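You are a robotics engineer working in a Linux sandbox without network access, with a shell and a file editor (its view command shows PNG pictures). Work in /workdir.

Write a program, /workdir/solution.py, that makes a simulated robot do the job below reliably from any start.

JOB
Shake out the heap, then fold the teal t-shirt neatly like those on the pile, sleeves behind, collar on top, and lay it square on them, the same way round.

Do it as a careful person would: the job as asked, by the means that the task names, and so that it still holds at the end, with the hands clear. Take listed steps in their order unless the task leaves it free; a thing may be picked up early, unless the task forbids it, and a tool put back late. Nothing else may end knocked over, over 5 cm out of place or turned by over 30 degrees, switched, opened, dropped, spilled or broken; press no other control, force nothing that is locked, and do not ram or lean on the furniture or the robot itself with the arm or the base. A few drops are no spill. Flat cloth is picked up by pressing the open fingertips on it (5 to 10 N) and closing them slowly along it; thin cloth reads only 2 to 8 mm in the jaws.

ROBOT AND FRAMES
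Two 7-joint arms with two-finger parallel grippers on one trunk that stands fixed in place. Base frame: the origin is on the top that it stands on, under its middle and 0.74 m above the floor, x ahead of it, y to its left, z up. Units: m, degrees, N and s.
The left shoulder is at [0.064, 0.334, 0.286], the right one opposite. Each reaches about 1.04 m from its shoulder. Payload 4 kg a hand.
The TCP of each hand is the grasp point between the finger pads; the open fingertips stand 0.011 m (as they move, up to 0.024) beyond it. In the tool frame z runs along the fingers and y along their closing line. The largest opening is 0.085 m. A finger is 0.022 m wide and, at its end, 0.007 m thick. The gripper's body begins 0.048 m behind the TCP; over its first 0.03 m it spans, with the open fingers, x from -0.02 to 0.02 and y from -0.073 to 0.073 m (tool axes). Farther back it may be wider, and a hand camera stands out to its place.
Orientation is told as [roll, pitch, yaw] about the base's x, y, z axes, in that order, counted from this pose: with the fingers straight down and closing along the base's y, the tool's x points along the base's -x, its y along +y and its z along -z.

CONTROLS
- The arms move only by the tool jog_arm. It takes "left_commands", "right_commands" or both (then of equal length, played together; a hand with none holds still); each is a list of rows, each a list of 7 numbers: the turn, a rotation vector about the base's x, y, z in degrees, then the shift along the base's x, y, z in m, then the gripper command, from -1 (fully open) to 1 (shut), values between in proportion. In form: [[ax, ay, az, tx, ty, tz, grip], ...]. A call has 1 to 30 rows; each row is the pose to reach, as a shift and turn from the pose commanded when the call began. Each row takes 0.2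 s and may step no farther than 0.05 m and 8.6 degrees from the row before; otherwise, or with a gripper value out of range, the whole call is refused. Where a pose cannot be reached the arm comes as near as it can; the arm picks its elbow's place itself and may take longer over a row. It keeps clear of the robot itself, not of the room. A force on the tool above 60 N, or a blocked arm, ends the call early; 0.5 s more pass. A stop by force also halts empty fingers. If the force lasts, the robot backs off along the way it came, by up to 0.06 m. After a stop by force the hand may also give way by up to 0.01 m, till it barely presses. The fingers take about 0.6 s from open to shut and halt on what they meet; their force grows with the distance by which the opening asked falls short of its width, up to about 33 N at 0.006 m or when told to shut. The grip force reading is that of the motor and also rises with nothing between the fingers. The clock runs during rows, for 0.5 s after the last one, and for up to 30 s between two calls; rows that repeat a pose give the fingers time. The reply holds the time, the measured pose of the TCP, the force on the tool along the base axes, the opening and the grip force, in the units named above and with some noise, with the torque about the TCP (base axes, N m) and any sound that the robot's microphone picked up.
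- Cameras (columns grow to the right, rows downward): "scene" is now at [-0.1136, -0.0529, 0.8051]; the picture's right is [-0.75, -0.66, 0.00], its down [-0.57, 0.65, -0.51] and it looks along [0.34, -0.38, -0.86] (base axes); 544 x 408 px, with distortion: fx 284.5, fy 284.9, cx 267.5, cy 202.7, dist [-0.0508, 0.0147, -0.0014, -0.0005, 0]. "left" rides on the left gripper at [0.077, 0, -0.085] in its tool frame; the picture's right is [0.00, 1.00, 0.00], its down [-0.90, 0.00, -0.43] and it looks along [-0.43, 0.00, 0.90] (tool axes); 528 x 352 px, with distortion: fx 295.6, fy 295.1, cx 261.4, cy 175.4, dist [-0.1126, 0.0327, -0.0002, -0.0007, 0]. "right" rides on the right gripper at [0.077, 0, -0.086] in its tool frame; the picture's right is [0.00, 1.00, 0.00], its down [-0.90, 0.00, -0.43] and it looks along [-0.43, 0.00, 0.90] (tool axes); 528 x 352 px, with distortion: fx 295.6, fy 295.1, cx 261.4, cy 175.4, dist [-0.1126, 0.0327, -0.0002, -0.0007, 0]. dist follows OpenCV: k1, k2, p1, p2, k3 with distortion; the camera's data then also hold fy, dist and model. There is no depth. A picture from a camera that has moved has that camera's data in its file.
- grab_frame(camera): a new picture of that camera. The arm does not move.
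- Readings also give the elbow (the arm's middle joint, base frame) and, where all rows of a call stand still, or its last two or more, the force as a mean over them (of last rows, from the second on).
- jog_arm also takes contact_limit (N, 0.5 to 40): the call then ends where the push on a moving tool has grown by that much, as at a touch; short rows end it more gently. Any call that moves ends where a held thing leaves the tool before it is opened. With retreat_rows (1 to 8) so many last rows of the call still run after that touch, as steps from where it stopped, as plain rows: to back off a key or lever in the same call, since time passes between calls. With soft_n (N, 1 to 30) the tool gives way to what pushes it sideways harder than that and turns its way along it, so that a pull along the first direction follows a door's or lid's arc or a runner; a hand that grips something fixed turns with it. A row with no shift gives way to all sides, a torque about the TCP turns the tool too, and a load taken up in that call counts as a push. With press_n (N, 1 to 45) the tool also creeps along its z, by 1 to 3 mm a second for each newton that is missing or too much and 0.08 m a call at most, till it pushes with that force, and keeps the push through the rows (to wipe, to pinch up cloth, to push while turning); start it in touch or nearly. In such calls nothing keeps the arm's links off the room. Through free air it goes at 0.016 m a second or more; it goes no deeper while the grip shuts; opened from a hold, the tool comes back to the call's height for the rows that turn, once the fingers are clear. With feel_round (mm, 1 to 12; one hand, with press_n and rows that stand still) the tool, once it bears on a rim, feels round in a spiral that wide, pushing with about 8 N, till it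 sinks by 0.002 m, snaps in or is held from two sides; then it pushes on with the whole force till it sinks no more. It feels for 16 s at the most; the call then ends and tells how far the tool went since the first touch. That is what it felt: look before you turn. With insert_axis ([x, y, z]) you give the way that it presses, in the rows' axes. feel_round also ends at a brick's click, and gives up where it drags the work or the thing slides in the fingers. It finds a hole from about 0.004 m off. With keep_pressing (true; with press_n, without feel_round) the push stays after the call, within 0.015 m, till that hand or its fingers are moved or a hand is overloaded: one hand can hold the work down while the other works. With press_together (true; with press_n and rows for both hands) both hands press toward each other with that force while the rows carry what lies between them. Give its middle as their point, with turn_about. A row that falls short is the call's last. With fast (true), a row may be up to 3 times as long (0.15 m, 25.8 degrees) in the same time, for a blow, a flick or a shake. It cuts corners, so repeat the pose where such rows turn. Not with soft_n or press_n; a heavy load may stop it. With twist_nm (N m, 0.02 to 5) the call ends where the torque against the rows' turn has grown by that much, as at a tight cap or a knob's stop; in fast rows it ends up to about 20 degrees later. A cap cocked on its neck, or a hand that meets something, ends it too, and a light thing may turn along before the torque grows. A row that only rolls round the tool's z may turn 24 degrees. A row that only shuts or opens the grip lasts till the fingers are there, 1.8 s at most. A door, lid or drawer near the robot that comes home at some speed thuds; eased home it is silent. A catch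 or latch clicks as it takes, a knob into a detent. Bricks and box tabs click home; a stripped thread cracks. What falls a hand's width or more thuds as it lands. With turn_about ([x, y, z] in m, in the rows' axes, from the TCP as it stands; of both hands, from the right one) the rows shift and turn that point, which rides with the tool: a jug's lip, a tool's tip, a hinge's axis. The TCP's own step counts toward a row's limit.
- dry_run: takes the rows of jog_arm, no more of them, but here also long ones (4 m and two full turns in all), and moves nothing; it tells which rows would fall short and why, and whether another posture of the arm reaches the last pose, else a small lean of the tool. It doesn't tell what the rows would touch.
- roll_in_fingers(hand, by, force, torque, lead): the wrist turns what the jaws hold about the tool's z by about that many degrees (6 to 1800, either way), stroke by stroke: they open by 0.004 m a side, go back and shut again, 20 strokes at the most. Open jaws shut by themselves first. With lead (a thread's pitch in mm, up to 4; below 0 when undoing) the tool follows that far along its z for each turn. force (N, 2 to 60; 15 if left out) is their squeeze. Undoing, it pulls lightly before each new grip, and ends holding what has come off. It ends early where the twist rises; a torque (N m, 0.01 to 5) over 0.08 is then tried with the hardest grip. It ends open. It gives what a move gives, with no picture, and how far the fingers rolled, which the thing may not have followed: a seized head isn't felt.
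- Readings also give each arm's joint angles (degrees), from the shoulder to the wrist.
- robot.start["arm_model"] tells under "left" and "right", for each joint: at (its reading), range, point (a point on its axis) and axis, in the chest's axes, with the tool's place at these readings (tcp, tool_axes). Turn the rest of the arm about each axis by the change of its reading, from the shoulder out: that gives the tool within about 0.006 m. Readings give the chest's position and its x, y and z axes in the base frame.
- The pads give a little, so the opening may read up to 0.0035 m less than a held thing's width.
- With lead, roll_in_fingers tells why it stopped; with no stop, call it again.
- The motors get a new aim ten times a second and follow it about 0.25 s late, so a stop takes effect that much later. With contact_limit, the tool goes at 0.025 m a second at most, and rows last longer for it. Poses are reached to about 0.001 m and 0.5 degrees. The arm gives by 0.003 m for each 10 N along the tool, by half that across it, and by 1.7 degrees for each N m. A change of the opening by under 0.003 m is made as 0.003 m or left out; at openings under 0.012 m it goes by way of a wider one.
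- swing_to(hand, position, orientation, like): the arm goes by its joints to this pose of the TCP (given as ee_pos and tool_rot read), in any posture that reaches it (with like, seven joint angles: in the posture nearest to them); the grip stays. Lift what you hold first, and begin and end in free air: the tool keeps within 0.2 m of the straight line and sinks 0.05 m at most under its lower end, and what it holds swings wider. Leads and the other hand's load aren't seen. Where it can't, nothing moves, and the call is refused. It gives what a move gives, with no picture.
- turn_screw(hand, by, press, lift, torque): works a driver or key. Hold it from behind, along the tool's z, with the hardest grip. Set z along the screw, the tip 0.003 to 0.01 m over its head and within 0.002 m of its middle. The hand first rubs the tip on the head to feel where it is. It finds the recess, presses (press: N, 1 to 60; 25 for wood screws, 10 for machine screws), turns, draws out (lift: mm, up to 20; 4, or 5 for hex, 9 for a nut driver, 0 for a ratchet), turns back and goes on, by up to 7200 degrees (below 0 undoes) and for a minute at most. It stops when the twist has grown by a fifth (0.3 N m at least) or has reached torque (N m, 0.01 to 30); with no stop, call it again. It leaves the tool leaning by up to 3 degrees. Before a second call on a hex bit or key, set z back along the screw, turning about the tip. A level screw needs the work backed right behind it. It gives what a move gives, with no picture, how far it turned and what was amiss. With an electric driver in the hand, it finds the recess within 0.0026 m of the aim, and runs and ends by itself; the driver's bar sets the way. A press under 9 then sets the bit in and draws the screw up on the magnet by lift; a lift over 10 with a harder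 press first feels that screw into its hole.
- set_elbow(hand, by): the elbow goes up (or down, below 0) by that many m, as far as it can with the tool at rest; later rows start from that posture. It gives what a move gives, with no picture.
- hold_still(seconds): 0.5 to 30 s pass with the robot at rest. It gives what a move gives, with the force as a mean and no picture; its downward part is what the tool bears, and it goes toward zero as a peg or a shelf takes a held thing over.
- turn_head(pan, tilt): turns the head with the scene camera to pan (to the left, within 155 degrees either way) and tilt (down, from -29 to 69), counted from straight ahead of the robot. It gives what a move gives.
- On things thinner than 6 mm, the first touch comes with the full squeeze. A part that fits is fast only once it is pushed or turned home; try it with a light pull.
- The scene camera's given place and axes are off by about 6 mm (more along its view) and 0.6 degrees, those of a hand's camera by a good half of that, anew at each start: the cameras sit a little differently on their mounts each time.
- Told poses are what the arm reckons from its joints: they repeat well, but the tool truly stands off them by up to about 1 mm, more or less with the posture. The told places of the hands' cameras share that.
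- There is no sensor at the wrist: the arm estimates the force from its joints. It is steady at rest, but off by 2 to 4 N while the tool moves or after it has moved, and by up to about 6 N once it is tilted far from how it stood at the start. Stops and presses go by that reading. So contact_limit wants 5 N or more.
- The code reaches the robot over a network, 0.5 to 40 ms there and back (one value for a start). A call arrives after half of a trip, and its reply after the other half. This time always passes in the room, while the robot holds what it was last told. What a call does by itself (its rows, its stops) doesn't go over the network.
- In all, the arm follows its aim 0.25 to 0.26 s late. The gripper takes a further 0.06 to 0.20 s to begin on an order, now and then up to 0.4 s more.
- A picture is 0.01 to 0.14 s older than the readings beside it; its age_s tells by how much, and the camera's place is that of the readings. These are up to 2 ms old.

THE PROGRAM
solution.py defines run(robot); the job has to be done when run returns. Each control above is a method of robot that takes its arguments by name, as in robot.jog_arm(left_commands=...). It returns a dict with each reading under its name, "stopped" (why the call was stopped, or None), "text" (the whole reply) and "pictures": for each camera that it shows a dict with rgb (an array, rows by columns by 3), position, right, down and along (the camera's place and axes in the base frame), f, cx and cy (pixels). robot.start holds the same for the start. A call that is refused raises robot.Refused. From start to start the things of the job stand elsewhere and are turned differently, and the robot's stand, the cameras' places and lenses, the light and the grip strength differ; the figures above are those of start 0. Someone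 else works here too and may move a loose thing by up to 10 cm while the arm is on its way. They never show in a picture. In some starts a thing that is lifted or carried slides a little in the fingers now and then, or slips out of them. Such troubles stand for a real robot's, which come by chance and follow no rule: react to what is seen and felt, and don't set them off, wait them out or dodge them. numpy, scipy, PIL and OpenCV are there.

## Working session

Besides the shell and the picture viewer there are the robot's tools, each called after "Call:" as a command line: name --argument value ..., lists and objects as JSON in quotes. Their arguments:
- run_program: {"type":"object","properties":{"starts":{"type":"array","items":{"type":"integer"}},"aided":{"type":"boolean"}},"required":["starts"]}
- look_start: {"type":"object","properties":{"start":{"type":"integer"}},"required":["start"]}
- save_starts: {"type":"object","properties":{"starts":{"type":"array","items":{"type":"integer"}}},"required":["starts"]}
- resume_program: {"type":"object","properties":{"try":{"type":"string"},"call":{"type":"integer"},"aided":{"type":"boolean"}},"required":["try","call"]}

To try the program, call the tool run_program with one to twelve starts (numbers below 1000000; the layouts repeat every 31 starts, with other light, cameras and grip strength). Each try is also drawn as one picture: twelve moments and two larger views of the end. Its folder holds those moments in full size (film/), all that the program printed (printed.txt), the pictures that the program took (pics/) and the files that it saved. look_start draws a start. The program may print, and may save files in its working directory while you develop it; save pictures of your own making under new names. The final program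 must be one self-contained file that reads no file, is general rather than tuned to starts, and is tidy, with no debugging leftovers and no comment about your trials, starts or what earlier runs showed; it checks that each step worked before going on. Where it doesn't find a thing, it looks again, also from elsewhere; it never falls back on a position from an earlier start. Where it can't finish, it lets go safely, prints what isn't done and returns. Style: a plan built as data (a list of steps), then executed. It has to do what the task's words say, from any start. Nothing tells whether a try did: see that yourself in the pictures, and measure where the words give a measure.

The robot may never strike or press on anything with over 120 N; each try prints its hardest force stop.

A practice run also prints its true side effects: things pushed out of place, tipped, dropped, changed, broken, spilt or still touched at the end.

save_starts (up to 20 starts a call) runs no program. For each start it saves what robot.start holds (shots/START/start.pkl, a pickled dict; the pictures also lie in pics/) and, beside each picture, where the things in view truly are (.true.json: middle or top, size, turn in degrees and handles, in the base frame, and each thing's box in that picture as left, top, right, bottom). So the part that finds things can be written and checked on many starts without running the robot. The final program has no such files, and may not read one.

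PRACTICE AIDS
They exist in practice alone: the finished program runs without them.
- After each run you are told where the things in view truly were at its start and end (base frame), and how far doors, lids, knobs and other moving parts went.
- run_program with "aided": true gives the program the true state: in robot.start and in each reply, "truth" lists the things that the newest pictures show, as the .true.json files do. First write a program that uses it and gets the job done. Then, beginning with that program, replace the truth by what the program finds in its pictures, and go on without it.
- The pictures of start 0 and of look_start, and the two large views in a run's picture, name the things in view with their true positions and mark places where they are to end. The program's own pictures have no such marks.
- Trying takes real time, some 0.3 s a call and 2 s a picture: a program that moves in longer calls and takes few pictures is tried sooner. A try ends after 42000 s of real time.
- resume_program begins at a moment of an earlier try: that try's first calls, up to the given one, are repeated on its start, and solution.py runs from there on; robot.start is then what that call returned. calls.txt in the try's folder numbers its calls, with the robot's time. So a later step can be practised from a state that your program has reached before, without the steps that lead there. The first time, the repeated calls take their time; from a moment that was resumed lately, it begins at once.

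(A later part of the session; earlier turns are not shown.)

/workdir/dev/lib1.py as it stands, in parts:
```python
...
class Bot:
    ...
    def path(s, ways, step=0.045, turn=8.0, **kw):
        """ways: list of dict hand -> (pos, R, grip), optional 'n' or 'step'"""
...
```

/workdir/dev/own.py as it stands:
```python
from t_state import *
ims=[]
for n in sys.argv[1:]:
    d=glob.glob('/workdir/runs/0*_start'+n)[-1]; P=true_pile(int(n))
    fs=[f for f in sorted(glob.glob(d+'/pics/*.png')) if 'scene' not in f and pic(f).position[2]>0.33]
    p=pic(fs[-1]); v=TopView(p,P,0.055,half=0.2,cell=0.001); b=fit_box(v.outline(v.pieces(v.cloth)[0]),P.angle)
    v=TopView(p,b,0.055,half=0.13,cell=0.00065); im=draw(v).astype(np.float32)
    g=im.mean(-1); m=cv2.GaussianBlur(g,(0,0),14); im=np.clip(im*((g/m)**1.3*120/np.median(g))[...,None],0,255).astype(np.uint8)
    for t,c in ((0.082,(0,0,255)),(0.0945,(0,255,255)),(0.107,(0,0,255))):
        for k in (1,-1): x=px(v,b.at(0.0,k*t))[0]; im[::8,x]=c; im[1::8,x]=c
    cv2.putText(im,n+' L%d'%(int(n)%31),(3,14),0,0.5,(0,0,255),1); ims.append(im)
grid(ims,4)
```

Call:
run_program --starts '[745,748,755,760,762,751,753,757,769,759,763,758]'

```text
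start 745: the program ran to its end; ended at 1032 s after 380 calls; force stops 0; side effects: none; picture: runs/040_start745/film.png
truly, at the start (base frame, m): teal t-shirt middle [0.184, 0.133, 0.031], its own corners (two of the hem, then the upper outer ends) [[0.118, 0.176, 0.001], [0.181, 0.139, 0.002], [0.162, 0.022, 0.001], [0.188, 0.226, 0.001]], the middle of its top edge [0.236, 0.062, 0.005], 20% lying open; folded teal t-shirt middle [0.359, -0.109, 0.031], turned -137.0 degrees; folded teal t-shirt middle [0.35, -0.116, 0.01], turned -140.0 degrees
truly, at the end (base frame, m): teal t-shirt middle [0.406, -0.105, 0.026], its own corners (two of the hem, then the upper outer ends) [[0.63, -0.088, -0.046], [0.465, 0.137, 0.006], [0.177, -0.018, 0.003], [0.412, -0.294, 0.001]], the middle of its top edge [0.383, -0.11, 0.047], 64% lying open; folded teal t-shirt middle [0.358, -0.11, 0.031], turned -138.0 degrees; folded teal t-shirt middle [0.35, -0.116, 0.01], turned -140.0 degrees

start 748: the program ran to its end; ended at 374 s after 140 calls; force stops 0; side effects: none; picture: runs/040_start748/film.png
truly, at the start (base frame, m): teal t-shirt middle [0.252, 0.08, 0.031], its own corners (two of the hem, then the upper outer ends) [[0.186, 0.121, 0.001], [0.249, 0.086, 0.002], [0.232, -0.031, 0.001], [0.254, 0.173, 0.001]], the middle of its top edge [0.306, 0.011, 0.005], 21% lying open; folded teal t-shirt middle [0.4, -0.13, 0.031], turned -128.0 degrees; folded teal t-shirt middle [0.399, -0.134, 0.01], turned -131.0 degrees
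truly, at the end (base frame, m): teal t-shirt middle [0.389, -0.125, 0.059], its own corners (two of the hem, then the upper outer ends) [[0.44, -0.162, 0.047], [0.417, -0.159, 0.05], [0.399, -0.178, 0.056], [0.431, -0.125, 0.065]], the middle of its top edge [0.484, -0.184, 0.043], 25% lying open

start 755: the program ran to its end; ended at 409 s after 145 calls; force stops 0; side effects: none; picture: runs/040_start755/film.png
truly, at the start (base frame, m): teal t-shirt middle [0.201, 0.138, 0.031], its own corners (two of the hem, then the upper outer ends) [[0.15, 0.197, 0.001], [0.2, 0.144, 0.002], [0.147, 0.038, 0.001], [0.232, 0.225, 0.001]], the middle of its top edge [0.23, 0.055, 0.005], 20% lying open; folded teal t-shirt middle [0.322, -0.145, 0.031], turned -135.0 degrees; folded teal t-shirt middle [0.315, -0.15, 0.01], turned -137.0 degrees
truly, at the end (base frame, m): teal t-shirt middle [0.307, -0.125, 0.058], its own corners (two of the hem, then the upper outer ends) [[0.359, -0.138, 0.053], [0.335, -0.166, 0.05], [0.295, -0.146, 0.059], [0.34, -0.16, 0.056]], the middle of its top edge [0.372, -0.225, 0.044], 29% lying open; folded teal t-shirt middle [0.322, -0.145, 0.031], turned -135.0 degrees

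start 760: the program ran to its end; ended at 394 s after 143 calls; force stops 0; side effects: none; picture: runs/040_start760/film.png
truly, at the start (base frame, m): teal t-shirt middle [0.142, 0.108, 0.031], its own corners (two of the hem, then the upper outer ends) [[0.086, 0.162, 0.001], [0.141, 0.114, 0.002], [0.099, 0.003, 0.001], [0.164, 0.198, 0.001]], the middle of its top edge [0.179, 0.028, 0.005], 20% lying open; folded teal t-shirt middle [0.372, -0.097, 0.031], turned -142.0 degrees; folded teal t-shirt middle [0.36, -0.106, 0.01], turned -145.0 degrees
truly, at the end (base frame, m): teal t-shirt middle [0.346, -0.076, 0.058], its own corners (two of the hem, then the upper outer ends) [[0.388, -0.108, 0.05], [0.36, -0.13, 0.05], [0.365, -0.083, 0.058], [0.401, -0.078, 0.058]], the middle of its top edge [0.42, -0.17, 0.043], 28% lying open

start 762: the program ran to its end; ended at 386 s after 139 calls; force stops 0; side effects: none; picture: runs/040_start762/film.png
truly, at the start (base frame, m): teal t-shirt middle [0.152, 0.143, 0.031], its own corners (two of the hem, then the upper outer ends) [[0.082, 0.178, 0.001], [0.149, 0.148, 0.002], [0.141, 0.03, 0.001], [0.147, 0.235, 0.001]], the middle of its top edge [0.21, 0.077, 0.005], 21% lying open; folded teal t-shirt middle [0.385, -0.098, 0.031], turned -137.0 degrees; folded teal t-shirt middle [0.376, -0.104, 0.01], turned -139.0 degrees
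truly, at the end (base frame, m): teal t-shirt middle [0.381, -0.087, 0.059], its own corners (two of the hem, then the upper outer ends) [[0.438, -0.12, 0.046], [0.402, -0.145, 0.05], [0.351, -0.126, 0.056], [0.398, -0.111, 0.055]], the middle of its top edge [0.457, -0.174, 0.043], 25% lying open

start 751: the program ran to its end; ended at 406 s after 148 calls; force stops 0; side effects: none; picture: runs/040_start751/film.png
truly, at the start (base frame, m): teal t-shirt middle [0.506, 0.031, 0.031], its own corners (two of the hem, then the upper outer ends) [[0.491, 0.108, 0.001], [0.508, 0.037, 0.002], [0.411, -0.031, 0.001], [0.575, 0.093, 0.001]], the middle of its top edge [0.492, -0.056, 0.005], 20% lying open; folded teal t-shirt middle [0.476, -0.238, 0.031], turned -174.0 degrees; folded teal t-shirt middle [0.471, -0.24, 0.01], turned -177.0 degrees
truly, at the end (base frame, m): teal t-shirt middle [0.468, -0.229, 0.057], its own corners (two of the hem, then the upper outer ends) [[0.517, -0.278, 0.051], [0.451, -0.264, 0.049], [0.49, -0.274, 0.043], [0.433, -0.309, 0.053]], the middle of its top edge [0.49, -0.355, 0.037], 30% lying open; folded teal t-shirt middle [0.476, -0.238, 0.031], turned -174.0 degrees; folded teal t-shirt middle [0.471, -0.24, 0.01], turned -177.0 degrees

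start 753: the program ran to its end; ended at 512 s after 185 calls; force stops 0; side effects: none; picture: runs/040_start753/film.png
truly, at the start (base frame, m): teal t-shirt middle [0.508, 0.061, 0.031], its own corners (two of the hem, then the upper outer ends) [[0.5, 0.138, 0.001], [0.511, 0.066, 0.002], [0.407, 0.009, 0.001], [0.583, 0.115, 0.001]], the middle of its top edge [0.485, -0.024, 0.005], 21% lying open; folded teal t-shirt middle [0.451, -0.222, 0.031], turned -165.0 degrees; folded teal t-shirt middle [0.449, -0.224, 0.01], turned -168.0 degrees
truly, at the end (base frame, m): teal t-shirt middle [0.462, -0.215, 0.056], its own corners (two of the hem, then the upper outer ends) [[0.476, -0.265, 0.047], [0.431, -0.287, 0.051], [0.449, -0.223, 0.047], [0.506, -0.249, 0.059]], the middle of its top edge [0.475, -0.337, 0.035], 29% lying open; folded teal t-shirt middle [0.451, -0.222, 0.031], turned -165.0 degrees; folded teal t-shirt middle [0.449, -0.224, 0.01], turned -168.0 degrees

start 757: the program ran to its end; ended at 403 s after 144 calls; force stops 0; side effects: none; picture: runs/040_start757/film.png
truly, at the start (base frame, m): teal t-shirt middle [0.509, 0.074, 0.031], its own corners (two of the hem, then the upper outer ends) [[0.5, 0.151, 0.001], [0.511, 0.079, 0.002], [0.409, 0.02, 0.001], [0.583, 0.13, 0.001]], the middle of its top edge [0.488, -0.012, 0.005], 20% lying open; folded teal t-shirt middle [0.578, -0.238, 0.031], turned -179.0 degrees; folded teal t-shirt middle [0.569, -0.237, 0.01], turned 178.0 degrees
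truly, at the end (base frame, m): teal t-shirt middle [0.579, -0.221, 0.056], its own corners (two of the hem, then the upper outer ends) [[0.635, -0.283, 0.045], [0.552, -0.282, 0.046], [0.595, -0.262, 0.054], [0.586, -0.25, 0.065]], the middle of its top edge [0.582, -0.336, 0.046], 28% lying open; folded teal t-shirt middle [0.578, -0.238, 0.031], turned -179.0 degrees; folded teal t-shirt middle [0.569, -0.237, 0.01], turned 178.0 degrees

start 769: the program ran to its end; ended at 393 s after 141 calls; force stops 0; side effects: none; picture: runs/040_start769/film.png
truly, at the start (base frame, m): teal t-shirt middle [0.407, 0.058, 0.031], its own corners (two of the hem, then the upper outer ends) [[0.415, 0.136, 0.001], [0.411, 0.063, 0.002], [0.298, 0.027, 0.001], [0.492, 0.097, 0.001]], the middle of its top edge [0.368, -0.02, 0.005], 21% lying open; folded teal t-shirt middle [0.485, -0.232, 0.031], turned -177.0 degrees; folded teal t-shirt middle [0.478, -0.232, 0.01], turned -180.0 degrees
truly, at the end (base frame, m): teal t-shirt middle [0.485, -0.211, 0.057], its own corners (two of the hem, then the upper outer ends) [[0.524, -0.281, 0.046], [0.439, -0.267, 0.054], [0.51, -0.232, 0.047], [0.481, -0.252, 0.064]], the middle of its top edge [0.487, -0.33, 0.043], 28% lying open; folded teal t-shirt middle [0.485, -0.232, 0.031], turned -177.0 degrees; folded teal t-shirt middle [0.478, -0.232, 0.01], turned -180.0 degrees

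start 759: the program ran to its end; ended at 413 s after 147 calls; force stops 0; side effects: none; picture: runs/040_start759/film.png
truly, at the start (base frame, m): teal t-shirt middle [0.524, -0.39, 0.031], its own corners (two of the hem, then the upper outer ends) [[0.562, -0.321, 0.001], [0.529, -0.387, 0.002], [0.412, -0.375, 0.001], [0.617, -0.388, 0.001]], the middle of its top edge [0.457, -0.446, 0.005], 20% lying open; folded teal t-shirt middle [0.26, -0.516, 0.031], turned 147.0 degrees; folded teal t-shirt middle [0.257, -0.516, 0.01], turned 144.0 degrees
truly, at the end (base frame, m): teal t-shirt middle [0.267, -0.506, 0.057], its own corners (two of the hem, then the upper outer ends) [[0.277, -0.599, 0.045], [0.214, -0.534, 0.046], [0.252, -0.54, 0.043], [0.254, -0.524, 0.069]], the middle of its top edge [0.23, -0.615, 0.044], 28% lying open; folded teal t-shirt middle [0.271, -0.518, 0.031], turned 154.0 degrees; folded teal t-shirt middle [0.266, -0.514, 0.01], turned 153.0 degrees

start 763: the program ran to its end; ended at 380 s after 140 calls; force stops 0; side effects: none; picture: runs/040_start763/film.png
truly, at the start (base frame, m): teal t-shirt middle [0.424, -0.28, 0.031], its own corners (two of the hem, then the upper outer ends) [[0.483, -0.229, 0.001], [0.429, -0.279, 0.002], [0.323, -0.228, 0.001], [0.512, -0.309, 0.001]], the middle of its top edge [0.341, -0.31, 0.005], 20% lying open; folded teal t-shirt middle [0.223, -0.47, 0.031], turned 131.0 degrees; folded teal t-shirt middle [0.216, -0.46, 0.01], turned 128.0 degrees
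truly, at the end (base frame, m): teal t-shirt middle [0.234, -0.461, 0.057], its own corners (two of the hem, then the upper outer ends) [[0.199, -0.552, 0.046], [0.155, -0.438, 0.05], [0.203, -0.447, 0.05], [0.18, -0.465, 0.06]], the middle of its top edge [0.142, -0.54, 0.043], 29% lying open; folded teal t-shirt middle [0.223, -0.47, 0.031], turned 131.0 degrees; folded teal t-shirt middle [0.216, -0.46, 0.01], turned 128.0 degrees

start 758: the program ran to its end; ended at 413 s after 143 calls; force stops 0; side effects: none; picture: runs/040_start758/film.png
truly, at the start (base frame, m): teal t-shirt middle [0.206, 0.43, 0.031], its own corners (two of the hem, then the upper outer ends) [[0.128, 0.426, 0.001], [0.201, 0.433, 0.002], [0.253, 0.327, 0.001], [0.154, 0.507, 0.001]], the middle of its top edge [0.29, 0.403, 0.005], 20% lying open; folded teal t-shirt middle [0.476, 0.386, 0.031], turned -91.0 degrees; folded teal t-shirt middle [0.474, 0.376, 0.01], turned -93.0 degrees; green rinsing cup middle [0.45, -0.285, 0.03], turned -90.0 degrees; red class paint pot middle [0.38, -0.292, 0.022], turned -90.0 degrees; white class paint pot middle [0.32, -0.292, 0.022], turned -90.0 degrees; black class paint pot middle [0.26, -0.292, 0.022], turned -90.0 degrees; blue class paint pot middle [0.2, -0.292, 0.022], turned -90.0 degrees
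truly, at the end (base frame, m): teal t-shirt middle [0.468, 0.387, 0.057], its own corners (two of the hem, then the upper outer ends) [[0.535, 0.432, 0.043], [0.509, 0.366, 0.049], [0.478, 0.387, 0.047], [0.511, 0.352, 0.071]], the middle of its top edge [0.589, 0.388, 0.042], 27% lying open; class tray middle [0.445, -0.462, 0.01], turned -90.0 degrees; folded teal t-shirt middle [0.476, 0.386, 0.031], turned -91.0 degrees; folded teal t-shirt middle [0.474, 0.376, 0.01], turned -93.0 degrees; red class paint pot middle [0.38, -0.292, 0.022], turned -90.0 degrees; white class paint pot middle [0.32, -0.292, 0.022], turned -90.0 degrees; green rinsing cup middle [0.45, -0.285, 0.03], turned -90.0 degrees; black class paint pot middle [0.26, -0.292, 0.022], turned -90.0 degrees; blue class paint pot middle [0.2, -0.292, 0.022], turned -90.0 degrees; yellow class paint pot middle [0.14, -0.292, 0.022], turned -90.0 degrees
```

```bash
cd /workdir/src; grep -E "RESULT|TROUBLE|front" ../runs/040_*/log.txt | sed 's/..\/runs\/040_start//; s/.log.txt//' | cut -c1-130; PYTHONPATH=.:../dev:$PYTHONPATH python3 ../dev/ends.py '040_*';  PYTHONPATH=.:../dev:$PYTHONPATH python3 ../dev/own.py 748 755 760 762 751 753 757 769 759 763 758
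```

```text
745: 180.8   774    front near True [0.42, -0.045, 0.354, 42.089, 0.42]
745: 198.6   857    front up False
745: 403.9  2156    RESULT (0.014, 0.019, -0.02, -11.0, 0.144)
745: 416.9  2164 TROUBLE its collar isn't in the middle -> top l w0.0296 g0 z0.269 F[0.3, -2.0, 3.1] r w0.0853 g0 z0.248 F[0.1, 1.
745: 470.0  2370    RESULT (0.021, 0.01, -0.022, -9.0, 0.154)
745: 483.0  2377 TROUBLE its collar isn't in the middle -> None l w0.0296 g0 z0.269 F[1.3, -0.8, 0.9] r w0.0853 g0 z0.247 F[-1.9, 
745: 593.5  3065    front up True
745: 593.5  3065 TROUBLE the hem lies where the hands cannot get at it -> shake l w0.0299 g0 z0.269 F[0.8, 0.0, 1.5] r w0.0853 g0 
745: 645.8  3355    front up True
745: 645.8  3355 TROUBLE the hem lies where the hands cannot get at it -> shake l w0.0299 g0 z0.270 F[0.0, -1.6, 0.6] r w0.0848 g0
745: 707.9  3810    front up True
745: 707.9  3811 TROUBLE the hem lies where the hands cannot get at it -> shake l w0.0304 g0 z0.270 F[0.3, -1.3, 1.3] r w0.0853 g0
745: 764.6  4168    front up True
745: 764.6  4169 TROUBLE the hem lies where the hands cannot get at it -> shake l w0.0299 g0 z0.270 F[0.8, -1.3, 1.3] r w0.0848 g0
745: 819.2  4473    front up True
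745: 819.2  4474 TROUBLE the hem lies where the hands cannot get at it -> shake l w0.0304 g0 z0.270 F[-0.6, 0.0, 2.3] r w0.0853 g0
745: 876.1  4789    front up True
745: 876.1  4790 TROUBLE the hem lies where the hands cannot get at it -> shake l w0.0296 g0 z0.270 F[-1.4, -1.4, 1.4] r w0.0853 g
745: 932.5  5136    front up True
745: 932.5  5137 TROUBLE the hem lies where the hands cannot get at it -> shake l w0.0296 g0 z0.270 F[0.5, -2.2, 0.2] r w0.0853 g0
745: 991.7  5646    front up True
745: 991.7  5646 TROUBLE the hem lies where the hands cannot get at it -> shake l w0.0304 g0 z0.270 F[1.0, -1.2, 0.1] r w0.0853 g0
748: 163.3   588    front near True [0.378, -0.025, 0.353, 51.375, 0.416]
748: 179.8   697    front up False
748: 361.6  1897    RESULT (0.003, 0.009, -0.006, 0.0, 0.145)
751: 155.5   711    front near True [0.421, 0.147, 0.352, -24.367, 0.431]
751: 173.8   805    front up False
751: 314.1  1496 TROUBLE the left hand caught no cloth -> None l w0.0000 g30 z0.027 F[0.8, -0.9, 7.2] r w0.0029 g36 z0.029 F[1.1, 
751: 393.5  2185    RESULT (0.011, 0.026, -0.004, 0.0, 0.114)
753: 158.1   791    front near True [0.395, 0.136, 0.351, -35.734, 0.438]
753: 176.2   886    front up False
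753: 225.0  1141 TROUBLE I can't make out the shirt's sides -> unfold l w0.0848 g0 z0.270 F[-1.5, -0.1, 0.1] r w0.0852 g0 z0.455 F
753: 299.7  1675    front up False
753: 500.5  2483    RESULT (0.017, 0.026, 0.006, -4.0, 0.121)
755: 184.1   776    front near True [0.341, -0.039, 0.352, 44.014, 0.405]
755: 200.2   863    front up False
755: 393.5  2193    RESULT (0.016, 0.004, -0.012, -8.0, 0.14)
757: 163.6   612    front near True [0.367, 0.068, 0.35, 60.386, 0.421]
757: 190.5   699    front up False
757: 390.8  1914    RESULT (0.008, 0.01, -0.0, 4.0, 0.152)
758: 178.8   649    front near True [0.426, 0.07, 0.35, -41.135, 0.431]
758: 198.7   764    front up False
758: 397.2  1849    RESULT (0.013, 0.026, 0.0, 0.0, 0.123)
759: 161.9   738    front near False [0.431, -0.061, 0.352, 46.85, 0.439]
759: 177.0   829    front up False
759: 378.2  1980    RESULT (0.008, 0.024, -0.0, -1.0, 0.108)
760: 165.8   657    front near True [0.383, -0.035, 0.353, 37.517, 0.406]
760: 182.2   748    front up False
760: 379.5  2066    RESULT (0.023, -0.008, -0.008, -5.0, 0.133)
762: 170.1   646    front near True [0.39, -0.035, 0.353, 42.806, 0.406]
762: 187.2   746    front up False
762: 371.1  2162    RESULT (0.006, 0.017, 0.003, -8.0, 0.13)
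763: 154.9   725    front near False [0.502, -0.129, 0.352, 39.232, 0.434]
763: 179.4   822    front up False
763: 364.8  2031    RESULT (0.013, 0.012, 0.012, -2.0, 0.131)
769: 153.0   574    front near True [0.344, 0.083, 0.351, -47.369, 0.418]
769: 163.4   682    front up False
769: 380.9  2111    RESULT (0.014, 0.008, -0.002, -1.0, 0.139)
B 040_745 L 1 pile 222 187 strip 399 w 3.1 2.3 len 244 pr 138 | s -116 114 pr 135 sh  86 -108 fold  94  -86 aside -20 turn -11
B 040_748 L 4 pile 215 181 strip 404 w 4.0 3.6 len 229 pr 129 | s -110 111 pr 119 sh  90  -88 fold  76  -82 aside  -6 turn  0
F 040_751 L 7 pile 219 184 strip 442 w 4.5 4.8 len 249 pr 159 | s -120 121 pr 146 sh  92  -96 fold  80  -90 aside  -4 turn  0
F 040_753 L 9 pile 219 184 strip 437 w 3.6 3.2 len 237 pr 144 | s -110 127 pr 136 sh 102  -86 fold  96  -80 aside   6 turn -4
B 040_755 L11 pile 219 185 strip 403 w 3.2 3.5 len 236 pr 134 | s -126 103 pr 130 sh  92 -100 fold  92  -84 aside -12 turn -8
F 040_757 L13 pile 216 180 strip 437 w 3.5 5.6 len 233 pr 140 | s -116 111 pr 126 sh  98  -88 fold  79  -86 aside  -0 turn  4
D 040_758 L14 pile 217 184 strip 439 w 3.2 2.4 len 230 pr 143 | s -106 121 pr 132 sh  90  -86 fold  80  -84 aside   0 turn  0
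K 040_759 L15 pile 218 185 strip 436 w 3.6 4.4 len 239 pr 146 | s -116 118 pr 140 sh  86 -100 fold  80  -86 aside  -0 turn -1
B 040_760 L16 pile 222 188 strip 393 w 2.9 2.4 len 239 pr 136 | s -134 104 pr 126 sh  88 -104 fold  82  -92 aside  -8 turn -5
B 040_762 L18 pile 218 183 strip 407 w 3.5 3.2 len 232 pr 138 | s -115 109 pr 132 sh  86  -86 fold  84  -79 aside   3 turn -8
K 040_763 L19 pile 216 183 strip 450 w 4.0 2.0 len 236 pr 136 | s -106 111 pr 118 sh  96 -104 fold  94  -78 aside  12 turn -2
F 040_769 L25 pile 219 184 strip 441 w 3.1 4.3 len 238 pr 139 | s -124 111 pr 132 sh  92  -88 fold  82  -84 aside  -2 turn -1
B~ 5 [ 219.  185.  403.    3.    3.  236.  136. -116.  109.  130.   88. -100.   84.  -84.   -8.   -8.] 
B~ sd [3. 2. 5. 0. 1. 5. 3. 9. 4. 5. 2. 9. 7. 4. 8. 4.]
F~ 4 [ 219.  184.  439.    4.    5.  238.  142. -118.  116.  134.   95.  -88.   81.  -85.   -1.   -0.] 
F~ sd [1. 2. 2. 1. 1. 6. 8. 5. 7. 7. 4. 4. 7. 4. 4. 3.]
D~ 1 [ 217.  184.  439.    3.    2.  230.  143. -106.  121.  132.   90.  -86.   80.  -84.    0.    0.] 
D~ sd [0. 0. 0. 0. 0. 0. 0. 0. 0. 0. 0. 0. 0. 0. 0. 0.]
K~ 2 [ 217.  184.  443.    4.    3.  237.  141. -111.  114.  129.   91. -102.   87.  -82.    6.   -2.] 
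K~ sd [ 1.  1.  7.  0.  1.  2.  5.  5.  3. 11.  5.  2.  7.  4.  6.  0.]
```

View /workdir/pics/v.png

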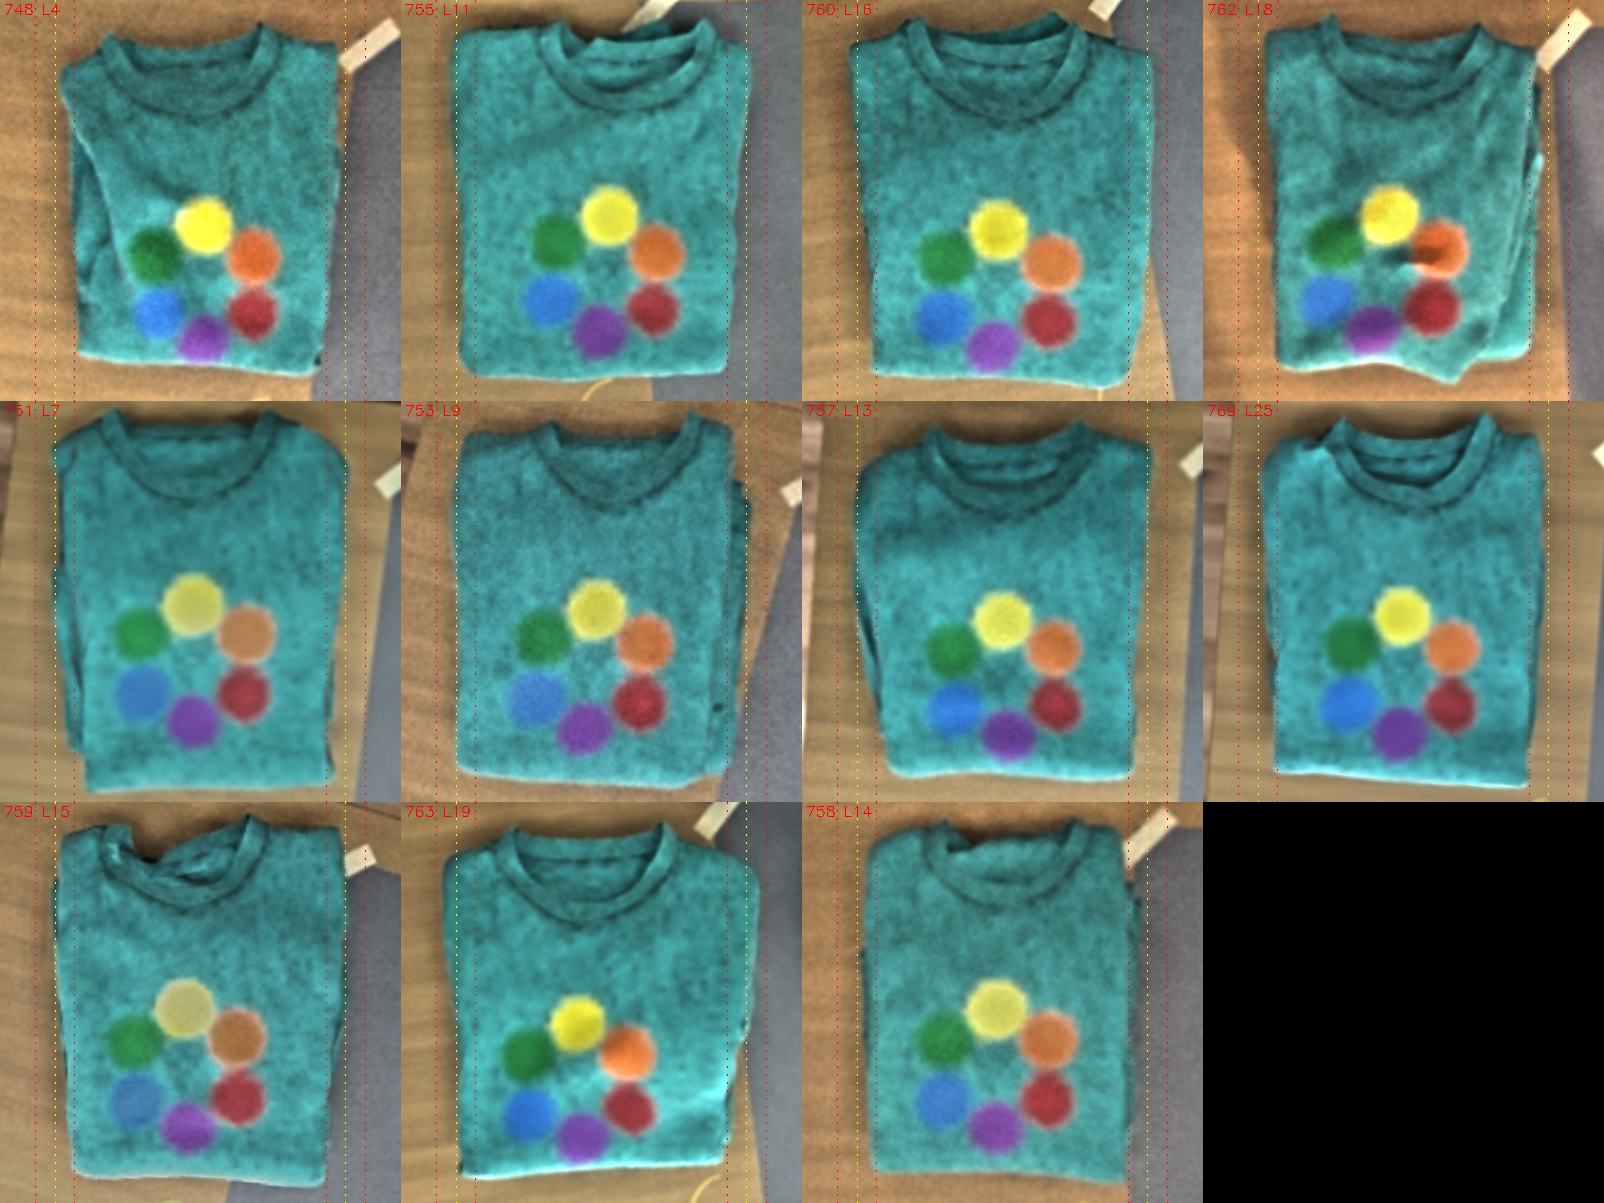

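```bash
cd /workdir/src; cat ../dev/steps.py; cat ../dev/seq.py; ls ../runs/040_start745/*.png | xargs -n1 basename | tr '\n' ' '; sed -n '/STEP spread/,/STEP unstack/p' ../runs/040_start745/log.txt | cut -c1-220 | head -90
```

```text
"""steps.py 'runglob ...' [steps] [size] [crop]: one row per run, last view of each step (first pass)"""
import sys,glob,os,cv2,numpy as np
runs=[d for g in sys.argv[1].split() for d in sorted(glob.glob('/workdir/runs/'+g))]
steps=(sys.argv[2] if len(sys.argv)>2 else 'measure,leftside,rightside,trim,check').split(',')
size=int(sys.argv[3]) if len(sys.argv)>3 else 380; crop=int(sys.argv[4]) if len(sys.argv)>4 else 150
rows=[]
for d in runs:
    fs=sorted(glob.glob(d+'/v*.png')); end=[i for i,f in enumerate(fs) if 'check' in f]; fs=fs[:end[0]+1] if end else fs; row=[]
    for st in steps:
        f=[f for f in fs if st in os.path.basename(f)]
        if not f: row.append(np.zeros((size,size,3),np.uint8)); continue
        im=cv2.imread(f[-1]); c=len(im)//2; k=100 if st in('check','size') else crop; im=cv2.resize(im[c-k:c+k,c-k:c+k],(size,size),interpolation=cv2.INTER_CUBIC)
        cv2.putText(im,os.path.basename(d).replace('start','')+' '+os.path.basename(f[-1])[1:-4],(2,14),0,0.45,(0,0,255),1); row.append(im)
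    rows.append(np.hstack(row))
cv2.imwrite('/workdir/pics/v.png',np.vstack(rows))
"""all high hand pictures of clean runs, from above"""
from t_state import *
ims=[]
for n in sys.argv[1].split():
    d=glob.glob('/workdir/runs/0*_start'+n)[-1]; P=true_pile(int(n))
    fs=[f for f in sorted(glob.glob(d+'/pics/*.png')) if 'scene' not in f and pic(f).position[2]>0.33 and int(f.split('/')[-1][:3])>48]
    for f in fs:
        p=pic(f); v=TopView(p,P,0.01,half=0.8,cell=0.005); c=v.xy[v.teal]; c=(c.min(0)+c.max(0))/2 if len(c) else P.origin
        im=draw(TopView(p,Frame(c,P.angle),0.01,half=0.33,cell=0.0025)); cv2.putText(im,n+' '+f.split('/')[-1][:3],(3,14),0,0.5,(0,0,255),1); ims.append(im)
grid(ims,6)
close13.png close15.png film.png v01_find.png v02_find.png v03_find.png v04_shake.png v06_spread.png v07_measure.png v08_measure.png v09_measure.png v10_leftside.png v11_rightside.png v12_top.png v13_check.png v14_top.png v15_check.png v16_shake.png v17_spread.png v18_shake.png v19_spread.png v20_shake.png v21_spread.png v22_shake.png v23_spread.png v24_shake.png v25_spread.png v26_shake.png v27_spread.png v28_shake.png v29_spread.png v30_shake.png v31_spread.png v32_shake.png  187.5   849 STEP spread after call 54
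 198.6   857    look v06_spread.png right eye [0.383, -0.074, 0.561]
 198.6   857    front up False
 198.6   857    route 4.5 l at [0.381, 0.139] yaw 318 lean 6/11 r at [0.571, -0.034] yaw 138 lean 6/30
 210.2   865    shift left 0.004
 211.1   866    shift right 0.004
 217.8   913    pinched l w0.0029 g29 z0.027 F[-1.2, -1.1, 8.0] r w0.0029 g29 z0.027 F[-1.2, 1.5, 7.2]
 223.9   984    STOP jog_arm stopped in row 3 (right hand): the force on the tool changed by as much as was asked; the commanded pose now lies on the
 223.9   984    taut 0.294 l w0.0029 g29 z0.473 F[-2.4, -2.5, 1.6] r w0.0029 g29 z0.472 F[0.5, 0.6, 1.9]
 226.6  1008    on 3.479
 233.6  1085 STEP measure after call 71
 238.4  1089    look v07_measure.png left eye [0.268, 0.014, 0.562]
 247.5  1095    look v08_measure.png right eye [0.338, -0.096, 0.501]
 257.1  1102    look v09_measure.png left eye [0.299, -0.039, 0.562]
 257.1  1103    outline s -0.0 0.415 0.03:-119/119 0.06:-165/170 0.12:-155/195 0.18:-132/186 0.24:-134/146 0.30:-138/146 0.36:-147/151 0.40:-153/153
 257.1  1103 STEP left side after call 82
 257.1  1103    route 0.1 l at [0.398, 0.121] yaw -47 lean 0/35 r at [0.562, -0.113] yaw -47 lean 0/35
 267.0  1110    shift left 0.006
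 267.9  1111    shift right 0.006
 274.3  1174    pinched l w0.0023 g29 z0.029 F[0.1, -0.8, 4.8] r w0.0023 g29 z0.026 F[-2.0, 0.7, 6.5]
 279.9  1253    elbow off right 0.139 twist -43 [-53.2, 27.1, -58.4, 123.5, -16.4, 21.8, -30.7]
 289.0  1259    swing_to right 0.077 [-39.3, 20.1, -37.8, 123.7, -40.9, 27.7, -7.4]
 290.4  1260    look v10_leftside.png left eye [0.299, -0.035, 0.562]
 290.4  1260    outline s 0.004 0.413 0.03:-118/84 0.06:-164/84 0.12:-155/79 0.18:-132/nan 0.24:-134/nan 0.30:-139/nan 0.36:-148/nan 0.40:-154/84
 290.4  1260 STEP right side after call 96
 290.4  1260    route 0.3 l at [0.149, -0.111] yaw -47 lean 0/35 r at [0.344, -0.311] yaw -47 lean 0/35
 300.9  1267    shift left 0.004
 302.3  1269    shift right 0.006
 308.8  1330    pinched l w0.0036 g29 z0.029 F[1.3, -2.6, 6.9] r w0.0036 g29 z0.027 F[-1.7, 0.2, 4.1]
 321.5  1445    look v11_rightside.png right eye [0.308, -0.109, 0.561]
 321.5  1445    outline s 0.013 0.412 0.03:-81/81 0.06:-80/82 0.12:-76/81 0.18:nan/nan 0.24:nan/nan 0.30:nan/nan 0.36:nan/nan 0.40:-76/85
 321.5  1445 STEP trim after call 110
 321.5  1445    outline s 0.013 0.412 0.03:-81/81 0.06:-80/82 0.12:-76/81 0.18:nan/nan 0.24:nan/nan 0.30:nan/nan 0.36:nan/nan 0.40:-76/85
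 321.5  1445 STEP half after call 110
 321.5  1445    outline s -0.0 0.399 0.03:-83/81 0.06:-81/81 0.12:nan/nan 0.18:nan/nan 0.24:nan/nan 0.30:nan/nan 0.36:nan/nan 0.40:-62/40
 321.5  1446    route 10.4 l at [0.26, 0.094] yaw 43 lean 18/35 r at [0.161, 0.003] yaw 43 lean 12/12
 330.7  1452    shift left 0.004
 331.5  1453    shift right 0.004
 343.6  1673    regrip l w0.0031 g29 z0.032 F[1.8, -2.0, 1.8] r w0.0023 g29 z0.029 F[-0.2, -0.7, 7.4]
 343.6  1673    pinched l w0.0031 g29 z0.032 F[1.8, -2.0, 1.8] r w0.0023 g29 z0.029 F[-0.2, -0.7, 7.4]
 353.1  1839 STEP top after call 122
 360.4  1845    look v12_top.png right eye [0.351, -0.11, 0.501]
 360.4  1845 STEP stack after call 126
 360.4  1845    route 9.5 l at [0.33, 0.005] yaw 43 lean 11/43 r at [0.242, -0.077] yaw 223 lean 11/56
 373.9  1855    shift left 0.0
 374.7  1856    shift right 0.0
 384.2  2014    pinched l w0.0065 g28 z0.077 F[-3.5, -0.4, 7.2] r w0.0068 g12 z0.078 F[-0.8, 2.4, 6.9]
 394.7  2150 STEP check after call 137
 403.9  2156    look v13_check.png right eye [0.355, -0.112, 0.501]
 403.9  2156    RESULT (0.014, 0.019, -0.02, -11.0, 0.144)
 416.9  2164    swing_to right 0.04 [-14.6, 41.4, -14.1, 65.8, -11.6, 95.3, -44.1]
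 416.9  2164 TROUBLE its collar isn't in the middle -> top l w0.0296 g0 z0.269 F[0.3, -2.0, 3.1] r w0.0853 g0 z0.248 F[0.1, 1.1, 1.0]
 418.5  2164 STEP top after call 147
 422.8  2167    look v14_top.png right eye [0.352, -0.105, 0.501]
 422.8  2167 STEP stack after call 150
 422.8  2168    route 8.5 l at [0.342, 0.003] yaw 38 lean 9/43 r at [0.247, -0.07] yaw 218 lean 11/56
 440.6  2177    shift left 0.0
 441.4  2178    shift right 0.0
 451.1  2268    pinched l w0.0060 g28 z0.077 F[0.8, 0.0, 6.5] r w0.0075 g11 z0.079 F[-1.2, 2.7, 6.6]
 460.8  2363 STEP check after call 161
 470.0  2369    look v15_check.png right eye [0.356, -0.112, 0.501]
 470.0  2370    RESULT (0.021, 0.01, -0.022, -9.0, 0.154)
 483.0  2377    swing_to right 0.04 [-14.5, 41.4, -14.1, 66.0, -11.6, 95.1, -44.1]
 483.0  2377 TROUBLE its collar isn't in the middle -> None l w0.0296 g0 z0.269 F[1.3, -0.8, 0.9] r w0.0853 g0 z0.247 F[-1.9, 1.6, 1.2]
 484.6  2377 STEP unfold after call 171
 484.6  2379    route 16.4 l at [0.463, -0.129] yaw 43 lean 18/44 r at [0.369, -0.216] yaw 73 lean 6/19
 499.2  2387    shift left 0.0
 500.1  2388    shift right 0.0
 515.9  2565    regrip l w0.0039 g29 z0.074 F[2.5, -1.2, 2.7] r w0.0021 g6 z0.070 F[0.5, 1.3, 0.6]
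 515.9  2565    pinched l w0.0039 g29 z0.074 F[2.5, -1.2, 2.7] r w0.0021 g6 z0.070 F[0.5, 1.3, 0.6]
 525.5  2663    on 15.003
 532.3  2720 STEP shake after call 185
 543.6  2726    look v16_shake.png left eye [0.22, 0.082, 0.563]
 543.6  2727    route 4.1 l at [0.166, -0.002] yaw 25 lean 12/30 r at [0.314, 0.068] yaw 25 lean 6/24
 551.5  2732    shift left 0.004
 552.7  2733    shift right 0.006
 564.8  2866    regrip l w0.0031 g29 z0.028 F[-0.9, -0.5, 7.8] r w0.0044 g29 z0.029 F[0.1, 1.7, 2.5]
 564.8  2866    pinched l w0.0031 g29 z0.028 F[-0.9, -0.5, 7.8] r w0.0044 g29 z0.029 F[0.1, 1.7, 2.5]
 572.0  2952    STOP jog_arm stopped in row 3 (left hand): the force on the tool changed by as much as was asked; the commanded pose now lies on the 
 573.3  2966    STOP jog_arm stopped in row 1 (left hand): the force on the tool changed by as much as was asked; the commanded pose now lies on the 
 573.3  2966    taut 0.256 l w0.0031 g28 z0.433 F[4.0, -3.9, 0.2] r w0.0044 g29 z0.434 F[-1.2, 4.5, 3.3]
 582.9  3058 STEP spread after call 204
 593.5  3064    look v17_spread.png right eye [0.382, -0.074, 0.561]
 593.5  3065    front up True
 593.5  3065 TROUBLE the hem lies where the hands cannot get at it -> shake l w0.0299 g0 z0.269 F[0.8, 0.0, 1.5] r w0.0853 g0 z0.455 F[-1.0, -0.2, 1.9]
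 596.1  3067 STEP shake after call 209
 600.9  3070    look v18_shake.png right eye [0.394, -0.086, 0.561]
 600.9  3071    route 1.4 l at [0.253, 0.011] yaw 297 lean 0/30 r at [0.386, -0.25] yaw 297 lean 0/24
 610.0  3076    shift left 0.004
 610.8  3077    shift right 0.009
```

```bash
cd /workdir/src; python3 ../dev/steps.py '040_start745 040_start748 040_start755 040_start760 040_start762' measure,leftside,rightside,top,check 330 150; cp ../pics/v.png ../pics/w.png; cat > ../dev/allv.py <<'E'
import sys,glob,os,cv2,numpy as np
fs=sorted(glob.glob('/workdir/runs/'+sys.argv[1]+'/v*.png'))[int(sys.argv[2]):int(sys.argv[3]) if len(sys.argv)>3 else None]; ims=[]
for f in fs:
    im=cv2.imread(f); c=len(im)//2; im=im[c-165:c+165,c-165:c+165].copy(); cv2.putText(im,os.path.basename(f)[1:-4],(2,14),0,0.45,(0,0,255),1); ims.append(im)
cols=5; ims+=[np.zeros_like(ims[0])]*(-len(ims)%cols); cv2.imwrite('/workdir/pics/v.png',np.vstack([np.hstack(ims[i:i+cols]) for i in range(0,len(ims),cols)]))
E
python3 ../dev/allv.py 040_start745 10 20
```

```text
(no output)
```

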